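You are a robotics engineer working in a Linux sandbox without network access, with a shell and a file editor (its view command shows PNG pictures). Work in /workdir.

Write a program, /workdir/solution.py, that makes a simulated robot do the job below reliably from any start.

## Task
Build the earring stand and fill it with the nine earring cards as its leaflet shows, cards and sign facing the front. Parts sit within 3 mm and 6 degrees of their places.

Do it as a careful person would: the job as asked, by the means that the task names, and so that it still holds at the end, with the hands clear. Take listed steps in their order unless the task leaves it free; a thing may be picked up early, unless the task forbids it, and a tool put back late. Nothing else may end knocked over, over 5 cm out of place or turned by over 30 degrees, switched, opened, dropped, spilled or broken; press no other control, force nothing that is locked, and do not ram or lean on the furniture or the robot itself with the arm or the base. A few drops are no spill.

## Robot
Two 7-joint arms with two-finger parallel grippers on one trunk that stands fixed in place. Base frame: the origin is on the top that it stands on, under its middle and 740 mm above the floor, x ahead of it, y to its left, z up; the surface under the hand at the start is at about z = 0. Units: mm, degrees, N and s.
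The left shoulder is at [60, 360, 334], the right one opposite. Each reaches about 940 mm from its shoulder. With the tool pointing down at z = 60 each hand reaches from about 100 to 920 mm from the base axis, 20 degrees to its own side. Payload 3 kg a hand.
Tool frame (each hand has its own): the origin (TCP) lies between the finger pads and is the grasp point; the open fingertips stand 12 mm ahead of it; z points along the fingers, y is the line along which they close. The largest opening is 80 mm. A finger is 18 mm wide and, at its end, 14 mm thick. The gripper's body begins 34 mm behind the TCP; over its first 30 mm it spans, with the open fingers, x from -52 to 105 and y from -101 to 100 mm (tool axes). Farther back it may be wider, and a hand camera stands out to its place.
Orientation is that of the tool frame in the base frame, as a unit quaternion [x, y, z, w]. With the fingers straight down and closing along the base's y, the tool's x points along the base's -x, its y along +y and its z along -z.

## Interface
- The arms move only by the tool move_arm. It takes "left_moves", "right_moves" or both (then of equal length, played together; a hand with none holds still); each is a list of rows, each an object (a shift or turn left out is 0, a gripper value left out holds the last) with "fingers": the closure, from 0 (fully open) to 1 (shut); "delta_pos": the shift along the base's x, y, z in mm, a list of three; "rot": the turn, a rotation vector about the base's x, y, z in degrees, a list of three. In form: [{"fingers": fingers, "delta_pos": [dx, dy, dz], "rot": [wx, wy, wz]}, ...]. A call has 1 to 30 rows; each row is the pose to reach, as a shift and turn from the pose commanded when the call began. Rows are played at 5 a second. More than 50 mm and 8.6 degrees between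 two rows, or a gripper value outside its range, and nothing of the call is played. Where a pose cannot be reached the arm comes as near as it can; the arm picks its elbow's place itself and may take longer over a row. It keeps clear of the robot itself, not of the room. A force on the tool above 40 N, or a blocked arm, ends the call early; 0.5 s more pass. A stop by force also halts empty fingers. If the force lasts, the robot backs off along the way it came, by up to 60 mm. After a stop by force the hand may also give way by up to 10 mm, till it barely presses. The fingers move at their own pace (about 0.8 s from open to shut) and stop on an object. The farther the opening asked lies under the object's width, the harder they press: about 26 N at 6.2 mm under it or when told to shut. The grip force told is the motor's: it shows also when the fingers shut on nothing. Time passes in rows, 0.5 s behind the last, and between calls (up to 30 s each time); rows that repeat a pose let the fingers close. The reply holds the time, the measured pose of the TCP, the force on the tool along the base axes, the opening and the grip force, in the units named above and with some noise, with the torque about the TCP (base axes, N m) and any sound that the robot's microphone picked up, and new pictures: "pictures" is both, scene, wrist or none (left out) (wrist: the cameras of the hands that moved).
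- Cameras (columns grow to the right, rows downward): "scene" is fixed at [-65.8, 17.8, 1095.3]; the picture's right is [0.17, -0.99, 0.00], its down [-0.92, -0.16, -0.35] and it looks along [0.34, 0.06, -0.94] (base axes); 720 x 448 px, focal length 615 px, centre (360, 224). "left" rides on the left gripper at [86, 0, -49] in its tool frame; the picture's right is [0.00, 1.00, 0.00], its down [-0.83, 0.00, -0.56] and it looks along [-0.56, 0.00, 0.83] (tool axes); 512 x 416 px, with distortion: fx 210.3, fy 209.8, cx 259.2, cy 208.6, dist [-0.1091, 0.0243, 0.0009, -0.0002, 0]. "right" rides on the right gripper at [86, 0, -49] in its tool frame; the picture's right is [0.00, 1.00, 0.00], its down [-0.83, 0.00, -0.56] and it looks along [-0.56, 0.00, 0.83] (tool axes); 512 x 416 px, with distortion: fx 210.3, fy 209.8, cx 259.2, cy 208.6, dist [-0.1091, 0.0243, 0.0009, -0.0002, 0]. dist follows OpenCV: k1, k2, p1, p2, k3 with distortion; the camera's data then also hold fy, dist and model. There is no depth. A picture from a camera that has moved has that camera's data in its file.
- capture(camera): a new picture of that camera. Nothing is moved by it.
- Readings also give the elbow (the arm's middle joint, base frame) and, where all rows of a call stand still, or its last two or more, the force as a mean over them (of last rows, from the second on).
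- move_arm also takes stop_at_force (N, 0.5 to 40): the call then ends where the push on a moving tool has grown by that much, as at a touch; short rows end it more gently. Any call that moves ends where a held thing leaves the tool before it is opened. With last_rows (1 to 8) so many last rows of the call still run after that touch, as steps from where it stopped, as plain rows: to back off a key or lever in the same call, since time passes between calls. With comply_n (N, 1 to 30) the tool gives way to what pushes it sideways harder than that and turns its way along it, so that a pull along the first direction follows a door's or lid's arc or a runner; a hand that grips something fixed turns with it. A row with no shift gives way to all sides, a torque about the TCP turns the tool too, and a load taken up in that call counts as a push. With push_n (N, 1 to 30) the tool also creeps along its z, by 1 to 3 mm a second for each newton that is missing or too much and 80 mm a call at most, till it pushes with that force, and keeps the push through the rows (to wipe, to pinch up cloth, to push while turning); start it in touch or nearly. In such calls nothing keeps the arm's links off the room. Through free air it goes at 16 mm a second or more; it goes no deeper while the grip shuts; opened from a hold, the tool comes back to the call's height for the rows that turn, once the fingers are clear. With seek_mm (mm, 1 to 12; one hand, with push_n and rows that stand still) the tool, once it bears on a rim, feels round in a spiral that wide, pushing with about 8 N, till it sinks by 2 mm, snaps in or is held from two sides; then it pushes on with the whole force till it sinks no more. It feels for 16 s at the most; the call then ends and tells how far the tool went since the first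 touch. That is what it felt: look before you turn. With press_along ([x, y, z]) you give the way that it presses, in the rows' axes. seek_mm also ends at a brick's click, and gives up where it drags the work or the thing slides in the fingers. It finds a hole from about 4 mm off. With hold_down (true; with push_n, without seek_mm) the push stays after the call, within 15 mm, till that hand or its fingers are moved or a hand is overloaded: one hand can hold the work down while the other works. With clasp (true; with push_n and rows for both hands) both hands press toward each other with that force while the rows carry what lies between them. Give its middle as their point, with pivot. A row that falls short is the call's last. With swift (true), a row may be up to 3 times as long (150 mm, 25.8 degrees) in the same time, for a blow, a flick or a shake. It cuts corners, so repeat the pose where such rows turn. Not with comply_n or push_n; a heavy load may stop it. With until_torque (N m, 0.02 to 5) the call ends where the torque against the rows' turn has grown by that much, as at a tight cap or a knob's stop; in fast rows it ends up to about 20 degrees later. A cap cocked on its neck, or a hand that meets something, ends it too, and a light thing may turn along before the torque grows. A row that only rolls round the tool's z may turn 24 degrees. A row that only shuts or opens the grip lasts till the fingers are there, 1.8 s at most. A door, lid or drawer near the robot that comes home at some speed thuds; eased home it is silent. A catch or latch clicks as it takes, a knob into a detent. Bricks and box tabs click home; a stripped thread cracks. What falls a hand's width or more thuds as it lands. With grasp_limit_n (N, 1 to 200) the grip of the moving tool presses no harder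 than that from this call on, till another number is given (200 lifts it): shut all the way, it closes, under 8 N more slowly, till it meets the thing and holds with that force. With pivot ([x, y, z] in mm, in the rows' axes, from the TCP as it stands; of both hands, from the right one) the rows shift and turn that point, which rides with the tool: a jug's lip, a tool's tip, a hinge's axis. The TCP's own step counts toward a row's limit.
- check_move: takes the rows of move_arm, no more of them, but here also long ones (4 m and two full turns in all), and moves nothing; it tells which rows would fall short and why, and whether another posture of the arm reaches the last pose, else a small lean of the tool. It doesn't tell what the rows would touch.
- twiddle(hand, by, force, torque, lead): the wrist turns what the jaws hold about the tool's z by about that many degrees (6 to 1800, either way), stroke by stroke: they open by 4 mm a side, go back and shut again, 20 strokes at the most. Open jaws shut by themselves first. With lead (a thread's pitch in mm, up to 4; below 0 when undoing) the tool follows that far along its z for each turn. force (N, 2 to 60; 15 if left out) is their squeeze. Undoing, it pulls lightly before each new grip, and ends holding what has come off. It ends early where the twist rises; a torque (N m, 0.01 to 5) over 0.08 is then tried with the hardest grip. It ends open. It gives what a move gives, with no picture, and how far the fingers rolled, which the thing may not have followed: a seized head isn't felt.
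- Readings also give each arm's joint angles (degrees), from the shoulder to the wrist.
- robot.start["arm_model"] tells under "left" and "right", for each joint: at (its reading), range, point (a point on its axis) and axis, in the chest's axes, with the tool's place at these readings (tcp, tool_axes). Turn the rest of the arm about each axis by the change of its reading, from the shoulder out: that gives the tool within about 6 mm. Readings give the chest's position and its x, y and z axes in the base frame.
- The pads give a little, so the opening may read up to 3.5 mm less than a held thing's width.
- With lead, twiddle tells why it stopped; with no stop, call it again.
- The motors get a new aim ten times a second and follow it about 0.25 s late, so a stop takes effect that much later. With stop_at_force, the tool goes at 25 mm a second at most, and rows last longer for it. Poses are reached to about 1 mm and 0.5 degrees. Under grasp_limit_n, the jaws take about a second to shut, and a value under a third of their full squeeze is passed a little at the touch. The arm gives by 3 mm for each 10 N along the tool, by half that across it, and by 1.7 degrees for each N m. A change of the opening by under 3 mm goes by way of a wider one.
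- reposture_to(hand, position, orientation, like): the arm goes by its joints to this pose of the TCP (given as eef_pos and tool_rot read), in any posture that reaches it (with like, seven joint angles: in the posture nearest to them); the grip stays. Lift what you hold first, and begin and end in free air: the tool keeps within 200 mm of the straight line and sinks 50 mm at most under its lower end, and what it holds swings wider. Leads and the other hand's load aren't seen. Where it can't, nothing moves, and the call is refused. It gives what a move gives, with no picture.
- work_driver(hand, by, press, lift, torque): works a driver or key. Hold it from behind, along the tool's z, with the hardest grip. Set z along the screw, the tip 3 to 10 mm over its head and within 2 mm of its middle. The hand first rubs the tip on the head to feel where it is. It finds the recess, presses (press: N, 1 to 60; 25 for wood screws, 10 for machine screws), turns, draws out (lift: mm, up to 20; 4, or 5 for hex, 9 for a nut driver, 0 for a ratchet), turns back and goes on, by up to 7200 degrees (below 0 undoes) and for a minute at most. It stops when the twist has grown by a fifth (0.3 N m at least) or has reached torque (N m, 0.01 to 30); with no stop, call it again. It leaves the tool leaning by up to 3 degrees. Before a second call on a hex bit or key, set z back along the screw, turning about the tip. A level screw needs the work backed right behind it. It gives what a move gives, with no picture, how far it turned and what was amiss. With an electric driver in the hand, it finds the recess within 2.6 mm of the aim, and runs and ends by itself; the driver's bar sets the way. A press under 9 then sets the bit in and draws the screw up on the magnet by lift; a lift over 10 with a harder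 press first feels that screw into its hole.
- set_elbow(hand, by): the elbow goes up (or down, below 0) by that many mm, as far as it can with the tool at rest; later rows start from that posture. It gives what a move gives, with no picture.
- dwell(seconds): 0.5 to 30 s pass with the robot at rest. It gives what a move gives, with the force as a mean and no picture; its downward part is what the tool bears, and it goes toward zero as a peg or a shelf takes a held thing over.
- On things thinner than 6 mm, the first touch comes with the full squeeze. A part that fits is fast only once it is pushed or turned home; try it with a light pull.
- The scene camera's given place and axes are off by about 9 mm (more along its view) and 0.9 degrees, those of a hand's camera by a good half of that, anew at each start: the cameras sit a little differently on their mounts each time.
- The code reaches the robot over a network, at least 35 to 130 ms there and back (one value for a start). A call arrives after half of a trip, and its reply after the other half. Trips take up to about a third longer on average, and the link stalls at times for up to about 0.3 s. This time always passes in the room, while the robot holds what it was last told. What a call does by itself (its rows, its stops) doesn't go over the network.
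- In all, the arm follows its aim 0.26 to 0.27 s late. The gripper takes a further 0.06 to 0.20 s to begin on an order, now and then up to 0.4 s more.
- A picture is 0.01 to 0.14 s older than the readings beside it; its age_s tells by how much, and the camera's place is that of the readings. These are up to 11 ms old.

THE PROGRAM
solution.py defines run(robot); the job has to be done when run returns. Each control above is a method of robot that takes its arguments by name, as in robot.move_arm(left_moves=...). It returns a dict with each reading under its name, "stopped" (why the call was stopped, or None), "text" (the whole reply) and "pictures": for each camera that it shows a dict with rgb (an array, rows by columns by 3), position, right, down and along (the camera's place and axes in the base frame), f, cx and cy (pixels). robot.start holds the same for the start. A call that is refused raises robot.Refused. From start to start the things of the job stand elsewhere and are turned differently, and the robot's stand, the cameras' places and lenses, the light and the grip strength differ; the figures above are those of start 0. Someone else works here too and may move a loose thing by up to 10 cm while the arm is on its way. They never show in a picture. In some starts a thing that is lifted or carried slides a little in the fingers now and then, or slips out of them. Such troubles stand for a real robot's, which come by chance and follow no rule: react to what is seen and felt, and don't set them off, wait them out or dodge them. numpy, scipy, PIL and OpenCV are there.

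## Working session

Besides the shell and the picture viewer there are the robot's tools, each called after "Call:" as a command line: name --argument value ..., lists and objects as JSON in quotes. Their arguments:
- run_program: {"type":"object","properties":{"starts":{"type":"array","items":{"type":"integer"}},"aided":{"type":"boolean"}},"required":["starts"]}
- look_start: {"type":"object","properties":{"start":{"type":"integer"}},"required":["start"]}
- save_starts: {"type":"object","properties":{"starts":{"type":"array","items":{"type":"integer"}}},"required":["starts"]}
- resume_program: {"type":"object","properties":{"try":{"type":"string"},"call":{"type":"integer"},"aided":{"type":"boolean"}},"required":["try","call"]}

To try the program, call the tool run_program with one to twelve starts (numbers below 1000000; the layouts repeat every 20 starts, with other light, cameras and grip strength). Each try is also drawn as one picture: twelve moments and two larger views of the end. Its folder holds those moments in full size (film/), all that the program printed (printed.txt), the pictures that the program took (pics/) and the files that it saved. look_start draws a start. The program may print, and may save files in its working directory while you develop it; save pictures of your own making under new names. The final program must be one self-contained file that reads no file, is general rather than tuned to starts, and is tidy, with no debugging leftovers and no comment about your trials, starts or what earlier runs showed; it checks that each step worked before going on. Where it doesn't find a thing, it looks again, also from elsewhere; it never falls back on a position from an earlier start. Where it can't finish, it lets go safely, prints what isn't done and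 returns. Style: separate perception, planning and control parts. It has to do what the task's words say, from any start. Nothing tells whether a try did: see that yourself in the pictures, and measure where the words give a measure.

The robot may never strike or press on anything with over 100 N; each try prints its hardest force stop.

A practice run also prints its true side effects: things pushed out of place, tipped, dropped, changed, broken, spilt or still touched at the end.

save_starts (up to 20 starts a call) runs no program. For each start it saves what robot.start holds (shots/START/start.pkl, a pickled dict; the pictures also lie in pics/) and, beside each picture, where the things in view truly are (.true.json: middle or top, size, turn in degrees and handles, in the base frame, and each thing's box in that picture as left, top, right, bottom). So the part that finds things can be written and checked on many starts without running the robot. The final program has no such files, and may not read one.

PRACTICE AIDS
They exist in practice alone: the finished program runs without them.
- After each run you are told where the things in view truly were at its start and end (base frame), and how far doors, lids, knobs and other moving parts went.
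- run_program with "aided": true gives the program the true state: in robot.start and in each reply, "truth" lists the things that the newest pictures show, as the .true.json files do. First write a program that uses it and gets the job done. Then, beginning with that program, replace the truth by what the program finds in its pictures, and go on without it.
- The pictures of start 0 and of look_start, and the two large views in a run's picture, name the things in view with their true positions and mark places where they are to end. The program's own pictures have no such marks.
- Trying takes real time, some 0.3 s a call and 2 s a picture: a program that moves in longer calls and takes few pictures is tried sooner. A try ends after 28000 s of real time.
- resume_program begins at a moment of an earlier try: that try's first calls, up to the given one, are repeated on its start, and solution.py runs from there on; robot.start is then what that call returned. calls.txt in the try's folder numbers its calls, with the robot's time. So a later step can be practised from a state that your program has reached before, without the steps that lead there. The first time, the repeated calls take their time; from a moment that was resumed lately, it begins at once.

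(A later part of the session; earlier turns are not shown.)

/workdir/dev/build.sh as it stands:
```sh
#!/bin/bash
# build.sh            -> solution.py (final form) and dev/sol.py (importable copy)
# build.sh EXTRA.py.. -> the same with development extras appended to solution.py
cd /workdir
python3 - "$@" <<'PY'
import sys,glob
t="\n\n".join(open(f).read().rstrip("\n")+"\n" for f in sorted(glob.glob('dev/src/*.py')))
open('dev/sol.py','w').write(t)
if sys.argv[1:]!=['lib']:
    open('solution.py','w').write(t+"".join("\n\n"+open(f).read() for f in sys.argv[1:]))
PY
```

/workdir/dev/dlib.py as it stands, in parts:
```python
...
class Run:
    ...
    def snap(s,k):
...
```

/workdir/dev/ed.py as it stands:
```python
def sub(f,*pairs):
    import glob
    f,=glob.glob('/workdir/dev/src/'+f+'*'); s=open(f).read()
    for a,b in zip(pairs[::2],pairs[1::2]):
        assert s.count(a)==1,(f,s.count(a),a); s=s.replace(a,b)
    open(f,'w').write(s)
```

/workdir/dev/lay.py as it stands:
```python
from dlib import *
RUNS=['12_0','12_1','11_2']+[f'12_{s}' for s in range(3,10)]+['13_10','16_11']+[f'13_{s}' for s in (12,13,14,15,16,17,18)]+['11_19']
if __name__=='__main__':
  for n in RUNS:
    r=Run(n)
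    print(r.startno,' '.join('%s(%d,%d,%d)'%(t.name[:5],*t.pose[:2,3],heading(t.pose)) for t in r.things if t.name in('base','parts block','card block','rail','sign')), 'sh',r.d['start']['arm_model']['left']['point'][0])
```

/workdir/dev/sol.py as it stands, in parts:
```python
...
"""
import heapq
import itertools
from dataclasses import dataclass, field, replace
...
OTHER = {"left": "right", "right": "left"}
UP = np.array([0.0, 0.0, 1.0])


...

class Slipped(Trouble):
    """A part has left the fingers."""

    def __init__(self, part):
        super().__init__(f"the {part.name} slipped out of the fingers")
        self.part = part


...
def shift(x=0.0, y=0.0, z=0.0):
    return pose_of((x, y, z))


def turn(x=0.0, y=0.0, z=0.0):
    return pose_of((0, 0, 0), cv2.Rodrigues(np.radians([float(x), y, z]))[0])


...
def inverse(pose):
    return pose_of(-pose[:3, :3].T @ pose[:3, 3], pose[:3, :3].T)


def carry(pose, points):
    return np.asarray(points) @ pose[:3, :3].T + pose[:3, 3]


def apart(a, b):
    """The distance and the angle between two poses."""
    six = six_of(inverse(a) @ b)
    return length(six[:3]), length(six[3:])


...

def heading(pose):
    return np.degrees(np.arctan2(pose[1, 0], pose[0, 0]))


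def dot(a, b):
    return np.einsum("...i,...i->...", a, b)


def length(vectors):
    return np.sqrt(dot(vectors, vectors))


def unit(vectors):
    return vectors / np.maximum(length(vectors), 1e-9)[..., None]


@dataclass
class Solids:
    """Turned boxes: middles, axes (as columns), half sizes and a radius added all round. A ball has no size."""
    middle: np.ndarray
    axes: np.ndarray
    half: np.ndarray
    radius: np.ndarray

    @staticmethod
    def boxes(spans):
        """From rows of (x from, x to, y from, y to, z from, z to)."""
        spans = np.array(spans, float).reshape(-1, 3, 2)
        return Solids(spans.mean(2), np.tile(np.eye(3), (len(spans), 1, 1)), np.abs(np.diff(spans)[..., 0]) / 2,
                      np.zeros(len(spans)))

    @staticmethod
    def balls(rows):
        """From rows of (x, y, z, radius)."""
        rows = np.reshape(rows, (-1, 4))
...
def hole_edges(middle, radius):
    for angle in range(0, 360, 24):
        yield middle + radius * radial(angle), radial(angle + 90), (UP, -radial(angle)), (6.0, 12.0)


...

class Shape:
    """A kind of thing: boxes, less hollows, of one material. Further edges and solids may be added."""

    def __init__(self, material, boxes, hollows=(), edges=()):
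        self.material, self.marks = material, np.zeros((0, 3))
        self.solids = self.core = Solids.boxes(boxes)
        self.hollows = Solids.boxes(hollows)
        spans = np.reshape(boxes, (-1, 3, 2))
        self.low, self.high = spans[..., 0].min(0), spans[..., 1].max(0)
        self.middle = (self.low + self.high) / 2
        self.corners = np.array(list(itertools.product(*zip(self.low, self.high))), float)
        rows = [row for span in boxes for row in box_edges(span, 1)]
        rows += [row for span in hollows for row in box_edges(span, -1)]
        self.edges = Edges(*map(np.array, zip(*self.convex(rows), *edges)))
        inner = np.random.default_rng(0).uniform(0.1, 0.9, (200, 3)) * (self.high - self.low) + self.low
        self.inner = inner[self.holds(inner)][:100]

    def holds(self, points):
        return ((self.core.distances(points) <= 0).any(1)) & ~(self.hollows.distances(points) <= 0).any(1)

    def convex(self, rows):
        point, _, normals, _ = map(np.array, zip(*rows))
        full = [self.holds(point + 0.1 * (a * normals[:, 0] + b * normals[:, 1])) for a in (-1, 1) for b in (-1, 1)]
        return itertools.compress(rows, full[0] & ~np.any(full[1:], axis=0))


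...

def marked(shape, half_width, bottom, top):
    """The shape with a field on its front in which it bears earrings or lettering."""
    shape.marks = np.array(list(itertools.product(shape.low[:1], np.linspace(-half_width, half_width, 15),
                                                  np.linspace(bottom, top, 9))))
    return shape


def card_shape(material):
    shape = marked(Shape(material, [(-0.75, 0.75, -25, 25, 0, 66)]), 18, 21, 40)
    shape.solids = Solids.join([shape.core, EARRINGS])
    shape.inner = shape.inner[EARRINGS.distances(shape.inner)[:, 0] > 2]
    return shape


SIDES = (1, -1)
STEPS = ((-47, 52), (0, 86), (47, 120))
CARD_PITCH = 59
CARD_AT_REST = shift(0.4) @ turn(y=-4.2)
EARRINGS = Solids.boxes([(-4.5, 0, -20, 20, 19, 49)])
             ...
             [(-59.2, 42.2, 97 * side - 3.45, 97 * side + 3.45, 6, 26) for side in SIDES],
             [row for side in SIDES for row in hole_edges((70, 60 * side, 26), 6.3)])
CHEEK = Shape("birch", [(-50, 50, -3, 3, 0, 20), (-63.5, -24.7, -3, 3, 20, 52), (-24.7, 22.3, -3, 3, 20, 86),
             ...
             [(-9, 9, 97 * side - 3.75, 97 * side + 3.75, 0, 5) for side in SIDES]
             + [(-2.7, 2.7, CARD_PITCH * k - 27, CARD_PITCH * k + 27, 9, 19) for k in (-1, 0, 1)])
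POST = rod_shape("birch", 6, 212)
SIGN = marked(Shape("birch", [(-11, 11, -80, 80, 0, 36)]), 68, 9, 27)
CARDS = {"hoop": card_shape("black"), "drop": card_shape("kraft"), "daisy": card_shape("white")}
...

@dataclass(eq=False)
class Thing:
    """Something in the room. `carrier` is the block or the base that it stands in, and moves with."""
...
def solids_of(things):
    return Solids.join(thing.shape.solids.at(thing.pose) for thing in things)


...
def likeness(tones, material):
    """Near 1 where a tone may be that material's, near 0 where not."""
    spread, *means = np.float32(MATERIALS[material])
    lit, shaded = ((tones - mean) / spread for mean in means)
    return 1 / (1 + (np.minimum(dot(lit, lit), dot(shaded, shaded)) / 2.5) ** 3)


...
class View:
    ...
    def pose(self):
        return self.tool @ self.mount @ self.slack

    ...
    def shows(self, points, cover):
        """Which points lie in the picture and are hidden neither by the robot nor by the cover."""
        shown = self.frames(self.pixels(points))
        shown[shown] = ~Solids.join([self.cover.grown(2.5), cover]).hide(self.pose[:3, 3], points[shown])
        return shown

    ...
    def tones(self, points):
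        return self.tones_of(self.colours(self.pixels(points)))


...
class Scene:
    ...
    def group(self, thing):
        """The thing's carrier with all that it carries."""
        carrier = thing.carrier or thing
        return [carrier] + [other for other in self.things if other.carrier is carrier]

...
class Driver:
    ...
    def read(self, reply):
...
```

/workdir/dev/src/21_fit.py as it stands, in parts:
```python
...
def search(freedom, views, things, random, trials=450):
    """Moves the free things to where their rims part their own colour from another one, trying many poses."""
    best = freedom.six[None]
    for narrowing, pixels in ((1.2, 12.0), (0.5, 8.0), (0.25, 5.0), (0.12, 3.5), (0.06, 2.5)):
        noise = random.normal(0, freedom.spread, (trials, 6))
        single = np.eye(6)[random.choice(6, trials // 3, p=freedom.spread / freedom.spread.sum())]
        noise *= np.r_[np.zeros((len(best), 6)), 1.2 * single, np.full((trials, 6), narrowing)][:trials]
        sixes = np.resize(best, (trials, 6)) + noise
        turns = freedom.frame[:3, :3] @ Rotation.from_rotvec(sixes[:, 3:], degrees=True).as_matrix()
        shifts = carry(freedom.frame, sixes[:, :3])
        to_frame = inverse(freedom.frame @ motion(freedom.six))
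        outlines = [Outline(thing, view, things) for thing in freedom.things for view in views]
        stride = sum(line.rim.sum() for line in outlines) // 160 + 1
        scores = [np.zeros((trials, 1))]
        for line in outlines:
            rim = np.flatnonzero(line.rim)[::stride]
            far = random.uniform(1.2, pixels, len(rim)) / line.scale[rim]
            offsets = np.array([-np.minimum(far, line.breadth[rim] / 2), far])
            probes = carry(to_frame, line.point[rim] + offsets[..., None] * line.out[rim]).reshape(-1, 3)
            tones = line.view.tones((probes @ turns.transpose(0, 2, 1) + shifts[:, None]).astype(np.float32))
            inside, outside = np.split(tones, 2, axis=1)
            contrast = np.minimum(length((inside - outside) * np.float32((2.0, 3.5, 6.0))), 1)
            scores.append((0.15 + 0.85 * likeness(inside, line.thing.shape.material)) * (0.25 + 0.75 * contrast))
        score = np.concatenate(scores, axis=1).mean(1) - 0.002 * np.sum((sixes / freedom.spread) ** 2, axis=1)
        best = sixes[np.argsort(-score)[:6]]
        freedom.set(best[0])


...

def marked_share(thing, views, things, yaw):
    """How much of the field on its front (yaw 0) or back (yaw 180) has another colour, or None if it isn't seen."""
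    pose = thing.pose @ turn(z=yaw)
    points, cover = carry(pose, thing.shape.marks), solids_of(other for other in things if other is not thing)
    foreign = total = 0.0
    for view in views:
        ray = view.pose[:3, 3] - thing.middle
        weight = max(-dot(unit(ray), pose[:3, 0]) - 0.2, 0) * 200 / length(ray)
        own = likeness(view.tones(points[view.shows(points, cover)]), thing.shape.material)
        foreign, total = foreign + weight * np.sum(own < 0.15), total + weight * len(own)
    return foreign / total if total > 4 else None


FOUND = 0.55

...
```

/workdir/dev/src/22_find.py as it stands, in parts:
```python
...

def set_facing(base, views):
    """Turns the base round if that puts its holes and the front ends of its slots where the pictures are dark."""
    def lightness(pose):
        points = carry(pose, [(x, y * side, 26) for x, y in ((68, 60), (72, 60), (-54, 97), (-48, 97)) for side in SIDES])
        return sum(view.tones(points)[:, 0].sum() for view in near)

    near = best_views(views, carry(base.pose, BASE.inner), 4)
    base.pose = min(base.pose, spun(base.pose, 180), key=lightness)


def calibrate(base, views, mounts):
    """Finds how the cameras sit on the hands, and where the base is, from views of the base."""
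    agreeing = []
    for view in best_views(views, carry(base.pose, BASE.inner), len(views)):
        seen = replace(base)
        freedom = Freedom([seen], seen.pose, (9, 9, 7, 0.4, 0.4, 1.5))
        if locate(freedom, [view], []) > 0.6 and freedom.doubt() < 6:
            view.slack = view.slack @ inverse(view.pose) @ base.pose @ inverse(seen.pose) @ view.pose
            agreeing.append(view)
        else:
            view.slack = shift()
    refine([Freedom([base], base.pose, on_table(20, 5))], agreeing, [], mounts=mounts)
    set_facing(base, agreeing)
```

View /workdir/view/a.png

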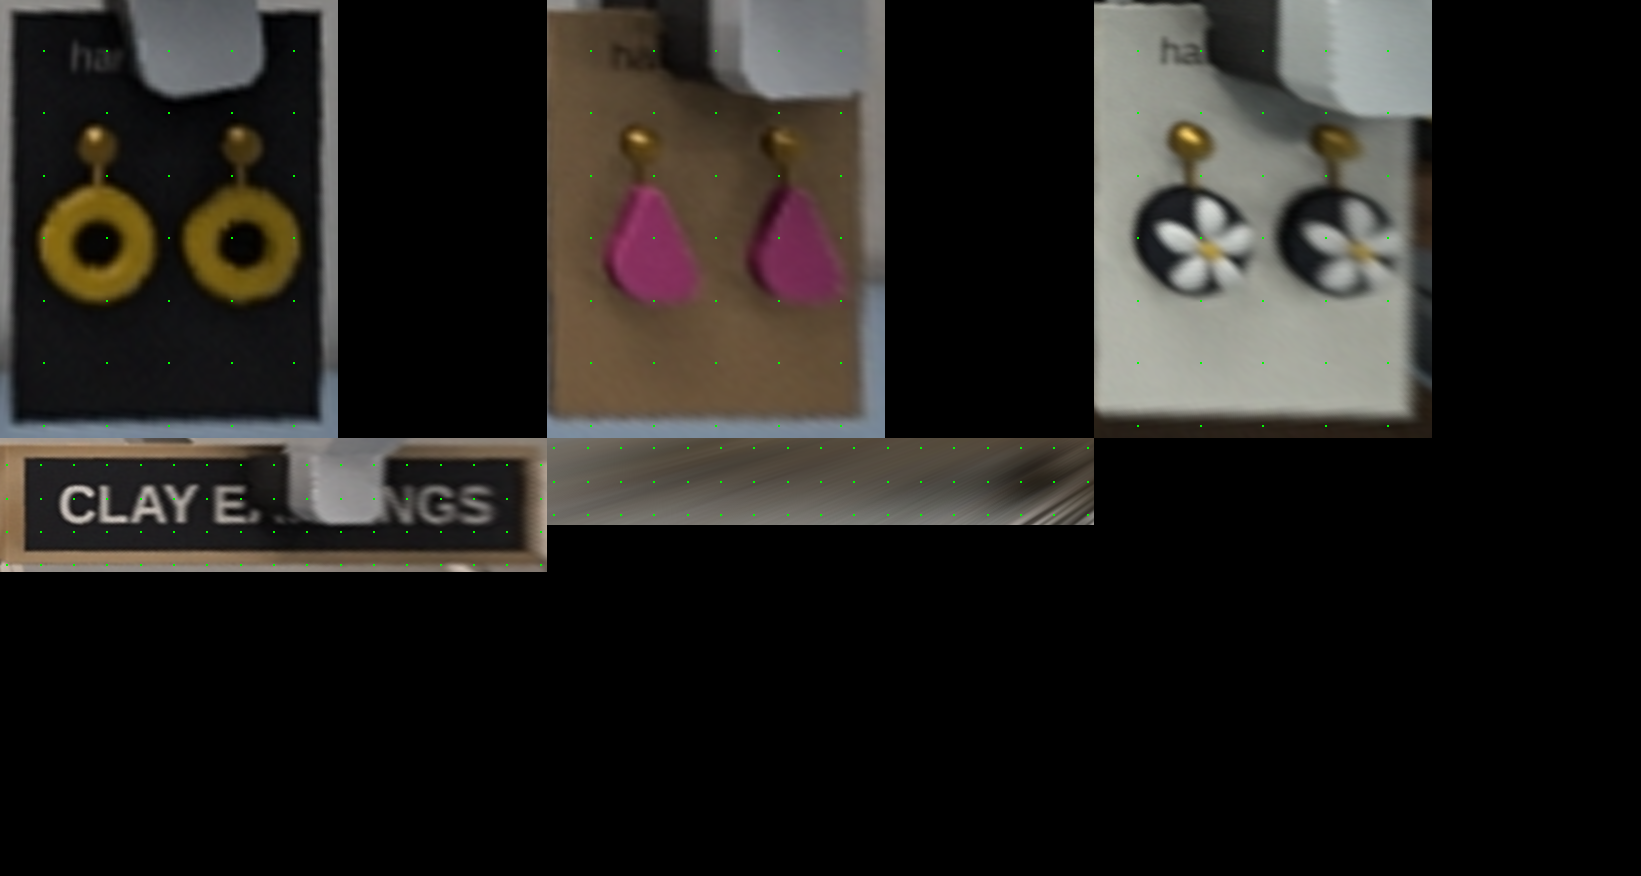

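```bash
cd /workdir; cp -r dev/src dev/src_old1; dev/py - <<'E'
from ed import sub
sub('00','''class Slipped(Trouble):
    """A part has left the fingers."""

    def __init__(self, part):
        super().__init__(f"the {part.name} slipped out of the fingers")
''','''class Astray(Trouble):
    """A part has slipped out of the fingers, or is not where it was."""

    def __init__(self, part, how):
        super().__init__(f"the {part.name} {how}")
''','''def heading(pose):''','''def turn_about(point, x=0.0, y=0.0, z=0.0):
    return shift(*point) @ turn(x, y, z) @ inverse(shift(*point))


def lattice(xs, ys, zs):
    return np.array(list(itertools.product(xs, ys, zs)), float)


def both_ways(*values):
    return sorted({side * value for value in values for side in SIDES})


def heading(pose):''','''UP = np.array([0.0, 0.0, 1.0])
''','''SIDES = (1, -1)
X, Y, Z = np.eye(3)
''','import heapq\n','import functools\nimport heapq\n')
import glob,re
for f in glob.glob('dev/src/*.py'):
    s=open(f).read(); open(f,'w').write(re.sub(r'\bUP\b','Z',s))
sub('10','''class Shape:
    """A kind of thing: boxes, less hollows, of one material. Further edges and solids may be added."""

    def __init__(self, material, boxes, hollows=(), edges=()):
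        self.material, self.marks = material, np.zeros((0, 3))
''','''@dataclass
class Marking:
    """Points on one face (holes, earrings, lettering) that differ in colour from the plain points near them."""
    normal: np.ndarray
    points: np.ndarray
    plain: np.ndarray


HALF_TURNS = ((180, 0, 0), (0, 180, 0), (0, 0, 180))


class Shape:
    """A kind of thing: boxes, less hollows, of one material. Its flips are the turns about its middle
    that leave its outline as it is, so that only its markings tell them apart."""

    def __init__(self, material, boxes, hollows=(), edges=(), markings=(), flips=()):
        self.material, self.markings = material, markings
''','''        self.corners = np.array(list(itertools.product(*zip(self.low, self.high))), float)
''','''        self.corners = lattice(*zip(self.low, self.high))
        self.flips = [turn_about(self.middle, *flip) for flip in flips]
''','''def marked(shape, half_width, bottom, top):
    """The shape with a field on its front in which it bears earrings or lettering."""
    shape.marks = np.array(list(itertools.product(shape.low[:1], np.linspace(-half_width, half_width, 15),
                                                  np.linspace(bottom, top, 9))))
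    return shape


''','','''    shape = marked(Shape(material, [(-0.75, 0.75, -25, 25, 0, 66)]), 18, 21, 40)
''','''    front = Marking(-X, lattice([-2], both_ways(7, 9.5, 13.5, 16), (22, 24, 26)), lattice([-1], both_ways(6, 20), (13, 53)))
    shape = Shape(material, [(-0.75, 0.75, -25, 25, 0, 66)], markings=[front], flips=HALF_TURNS)
''','SIDES = (1, -1)\n','','CARD_AT_REST = shift(0.4) @ turn(y=-4.2)','CARD_AT_REST = shift(0.4) @ turn(y=-4.5)',
'''hole_edges((70, 60 * side, 26), 6.3)])''','''hole_edges((70, 60 * side, 26), 6.3)],
             [Marking(Z, lattice((68, 72), both_ways(60), [26]), lattice([70], both_ways(45, 75), [26])),
              Marking(Z, lattice((-54, -48), both_ways(97), [26]), lattice([-51], both_ways(87, 107), [26]))],
             flips=[(0, 0, 180)])''',
'''9, 19) for k in (-1, 0, 1)])''','''9, 19) for k in (-1, 0, 1)],
             markings=[Marking(Z, lattice([0], both_ways(0, 15, 44, 59, 74), [18.5]),
                               lattice(both_ways(6), both_ways(0, 30, 59, 100), [19])),
                       Marking(-Z, lattice(both_ways(0, 4), both_ways(97), [1]), lattice([0], both_ways(87, 107), [0]))],
             flips=[(0, roll, 0) for roll in (90, 180, 270)])''',
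'''SIGN = marked(Shape("birch", [(-11, 11, -80, 80, 0, 36)]), 68, 9, 27)''','''SIGN = Shape("birch", [(-11, 11, -80, 80, 0, 36)],
             markings=[Marking(-X, lattice([-11], range(-66, 67, 12), (9, 27)), lattice([-11], both_ways(77), (2, 10, 18, 26, 34))),
                       Marking(-Z, lattice(both_ways(2), both_ways(58, 62), [0]), lattice([0], both_ways(20, 40), [0]))],
             flips=HALF_TURNS)''')
sub('20','''@dataclass(eq=False)
class View:''','''def contrast(tones, others):
    """From 0 to 1: how clearly the tones differ from the others."""
    return np.minimum(length((tones - others) * np.float32((2.0, 3.5, 6.0))), 1)


@dataclass(eq=False)
class View:''')
s=open('dev/src/21_fit.py').read()
a=s.index('def marked_share'); b=s.index('FOUND = 0.55')
s=s[:a]+'''def marking_evidence(thing, pose, views, things):
    """Above 0 if the pictures show the thing's markings where that pose has them, below 0 if they show none there."""
    cover, evidence = solids_of(other for other in things if other is not thing), 0.0
    for marking, view in itertools.product(thing.shape.markings, views):
        points, plain = carry(pose, marking.points), carry(pose, marking.plain)
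        ray = view.pose[:3, 3] - points.mean(0)
        weight = (dot(unit(ray), pose[:3, :3] @ marking.normal) - 0.2) * 200 / length(ray) / len(points)
        marked, plain = (view.tones(group[view.shows(group, cover)]) for group in (points, plain))
        if weight > 0 and len(plain):
            own = np.average(plain, axis=0, weights=likeness(plain, thing.shape.material) + 1e-3)
            evidence += weight * np.sum(contrast(marked, own) - 0.45)
    return evidence


def settle_flip(thing, views, things, margin=0.0):
    """Flips the thing if its markings speak for that by more than the margin. Returns how clear the case is."""
    poses = [thing.pose] + [thing.pose @ flip for flip in thing.shape.flips]
    evidence = [marking_evidence(thing, pose, views, things) + margin * (pose is thing.pose) for pose in poses]
    thing.pose = poses[np.argmax(evidence)]
    return np.diff(sorted([-np.inf, *evidence]))[-1]


'''+s[b:]
open('dev/src/21_fit.py','w').write(s)
sub('21','''            contrast = np.minimum(length((inside - outside) * np.float32((2.0, 3.5, 6.0))), 1)
            scores.append((0.15 + 0.85 * likeness(inside, line.thing.shape.material)) * (0.25 + 0.75 * contrast))
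''','''            own = likeness(inside, line.thing.shape.material)
            scores.append((0.15 + 0.85 * own) * (0.25 + 0.75 * contrast(inside, outside)))
''')
s=open('dev/src/22_find.py').read()
a=s.index('def set_facing'); b=s.index('def calibrate')
s=(s[:a]+s[b:]).replace('set_facing(base, agreeing)','settle_flip(base, agreeing, [])')
open('dev/src/22_find.py','w').write(s)
E
dev/build.sh lib; dev/py - <<'E'
from dlib import *
from lay import RUNS
def ev(t,V,T): return np.array([marking_evidence(t,t.pose@f,V,T) for f in [shift()]+t.shape.flips])
for n in RUNS:
    r=Run(n); T=r.things if n!='16_11' else r.snap(0)[0].things; V=[r.view(i) for i in range(min(16,len(r.pics)))]
    print(n,*[t.name[:4]+str(ev(t,V,T).round(1)).replace('  ',' ') for t in T if t.name in('base','sign','rail')])
E
```

```text
12_0 base[ 6.9 -3. ] rail[ 0.4 -0. -0.2 -0. ] rail[ 0.6 0.1 -0.3 0. ] rail[ 0.6 0.1 -0.4 -0. ] sign[ 0. -0.4 -0.5 0. ]
12_1 base[ 7.3 -3.2] rail[ 0.4 -0.1 -0.3 0. ] rail[ 0.6 -0. -0.3 0.1] rail[ 0.6 0.1 -0.4 0. ] sign[-0.1 -0.9 -0.8 0. ]
11_2 base[ 6.7 -2.4] rail[ 0.9 0. -0.3 0. ] rail[ 0.7 -0. -0.3 0. ] rail[ 0.9 0.1 -0.4 -0. ] sign[ 0. -0.5 -0.5 0. ]
12_3 base[ 7. -2.9] rail[ 0.8 0. -0.3 -0. ] rail[ 0.7 0.1 -0.3 -0. ] rail[ 0.5 -0. -0.2 0. ] sign[ 0.2 -0.5 -0.7 0. ]
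12_4 base[ 7.2 -2.8] rail[ 0.5 0. -0.2 -0.1] rail[ 0.7 0. -0.3 -0. ] rail[ 0.7 0.1 -0.4 -0. ] sign[ 0.5 -0.4 -0.9 0. ]
12_5 base[ 7.3 -3.1] rail[ 0.3 0.1 -0.3 -0. ] rail[ 0.6 0.2 -0.3 0. ] rail[ 0.6 0.1 -0.4 0.1] sign[ 0.1 -0.7 -0.7 0. ]
12_6 base[ 7.2 -3.1] rail[ 0.5 -0. -0.3 0.1] rail[ 1.  0. -0.5 -0. ] rail[-0. -0. -0.1 -0.1] sign[ 0.7 -0.2 -0.9 0. ]
12_7 base[ 4.7 -2.1] rail[ 1.1 0.1 -0.6 -0. ] rail[ 0.8 0.1 -0.5 -0. ] rail[ 1.4 0.1 -0.5 0. ] sign[ 0.2 -0.7 -0.9 0. ]
12_8 base[ 7.3 -3. ] rail[ 0.8 0. -0.1 -0. ] rail[ 0.5 -0.1 -0.3 0.1] rail[ 0.5 0.1 -0.3 0.1] sign[ 0.2 -0.4 -0.6 0. ]
12_9 base[-2.8 7.2] rail[ 0.6 0.1 -0.3 -0.1] rail[ 0.6 -0.1 -0.3 0. ] rail[ 0.7 -0. -0.3 0.2] sign[-0.1 -0.8 -0.7 0. ]
13_10 base[-3.3 7.3] rail[ 0.7 0.1 -0.4 -0.1] rail[ 0.7 0.1 -0.4 -0. ] rail[ 0.4 -0.1 -0.3 0. ] sign[ 0.4 -0.3 -0.7 0. ]
16_11 base[ 7.7 -3. ] rail[ 0.6 0. -0.6 -0.2] rail[ 0.8 0. -0.4 -0.2] rail[ 1.1 -0.1 -0.4 -0. ] sign[ 0.4 -0.2 -0.6 0. ]
13_12 base[ 4. -1.8] rail[ 1.4 0.1 -0.5 -0. ] rail[ 1.2 0. -0.4 0.1] rail[ 1.6 0. -0.6 -0. ] sign[ 0.2 -0.5 -0.7 0. ]
13_13 base[ 7.3 -2.9] rail[ 1.6 0. -0.8 -0.2] rail[ 0.4 0. -0.3 -0.1] rail[ 0.8 -0. -0.4 0.1] sign[ 0.3 -0.4 -0.7 0. ]
13_14 base[ 6.5 -2. ] rail[ 0.4 0. -0.2 -0. ] rail[ 0.9 0. -0.3 0.1] rail[ 1.  0.1 -0.6 -0.1] sign[ 0. -0.5 -0.5 0. ]
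13_15 base[ 6.9 -2.1] rail[ 0.9 0.1 -0.4 -0.1] rail[ 0.6 -0. -0.2 0. ] rail[ 0.7 0.1 -0.3 -0. ] sign[-0. -0.8 -0.8 0. ]
13_16 base[ 7.2 -2.8] rail[ 0.7 -0.1 -0.3 0.1] rail[ 0.9 0. -0.5 -0. ] rail[ 0.7 0. -0.3 0.1] sign[-0. -0.7 -0.7 0. ]
13_17 base[ 7.2 -3.1] rail[ 0.8 0.1 -0.3 -0. ] rail[ 0.5 0.1 -0.3 -0.1] rail[ 0.8 0.1 -0.4 0. ] sign[ 0.3 -0.4 -0.6 0. ]
13_18 base[ 7.4 -2.8] rail[ 0.8 0.1 -0.3 -0.1] rail[ 1. -0.1 -0.4 0.1] rail[ 0.5 -0.1 -0.3 0. ] sign[ 0.5 -0.4 -0.9 0. ]
11_19 base[ 7.2 -3.2] rail[ 0.3 0. -0.1 -0. ] rail[ 0.5 -0.1 -0.2 -0. ] rail[ 0.7 0.1 -0.4 -0. ] sign[ 0. -0.6 -0.6 0. ]
```

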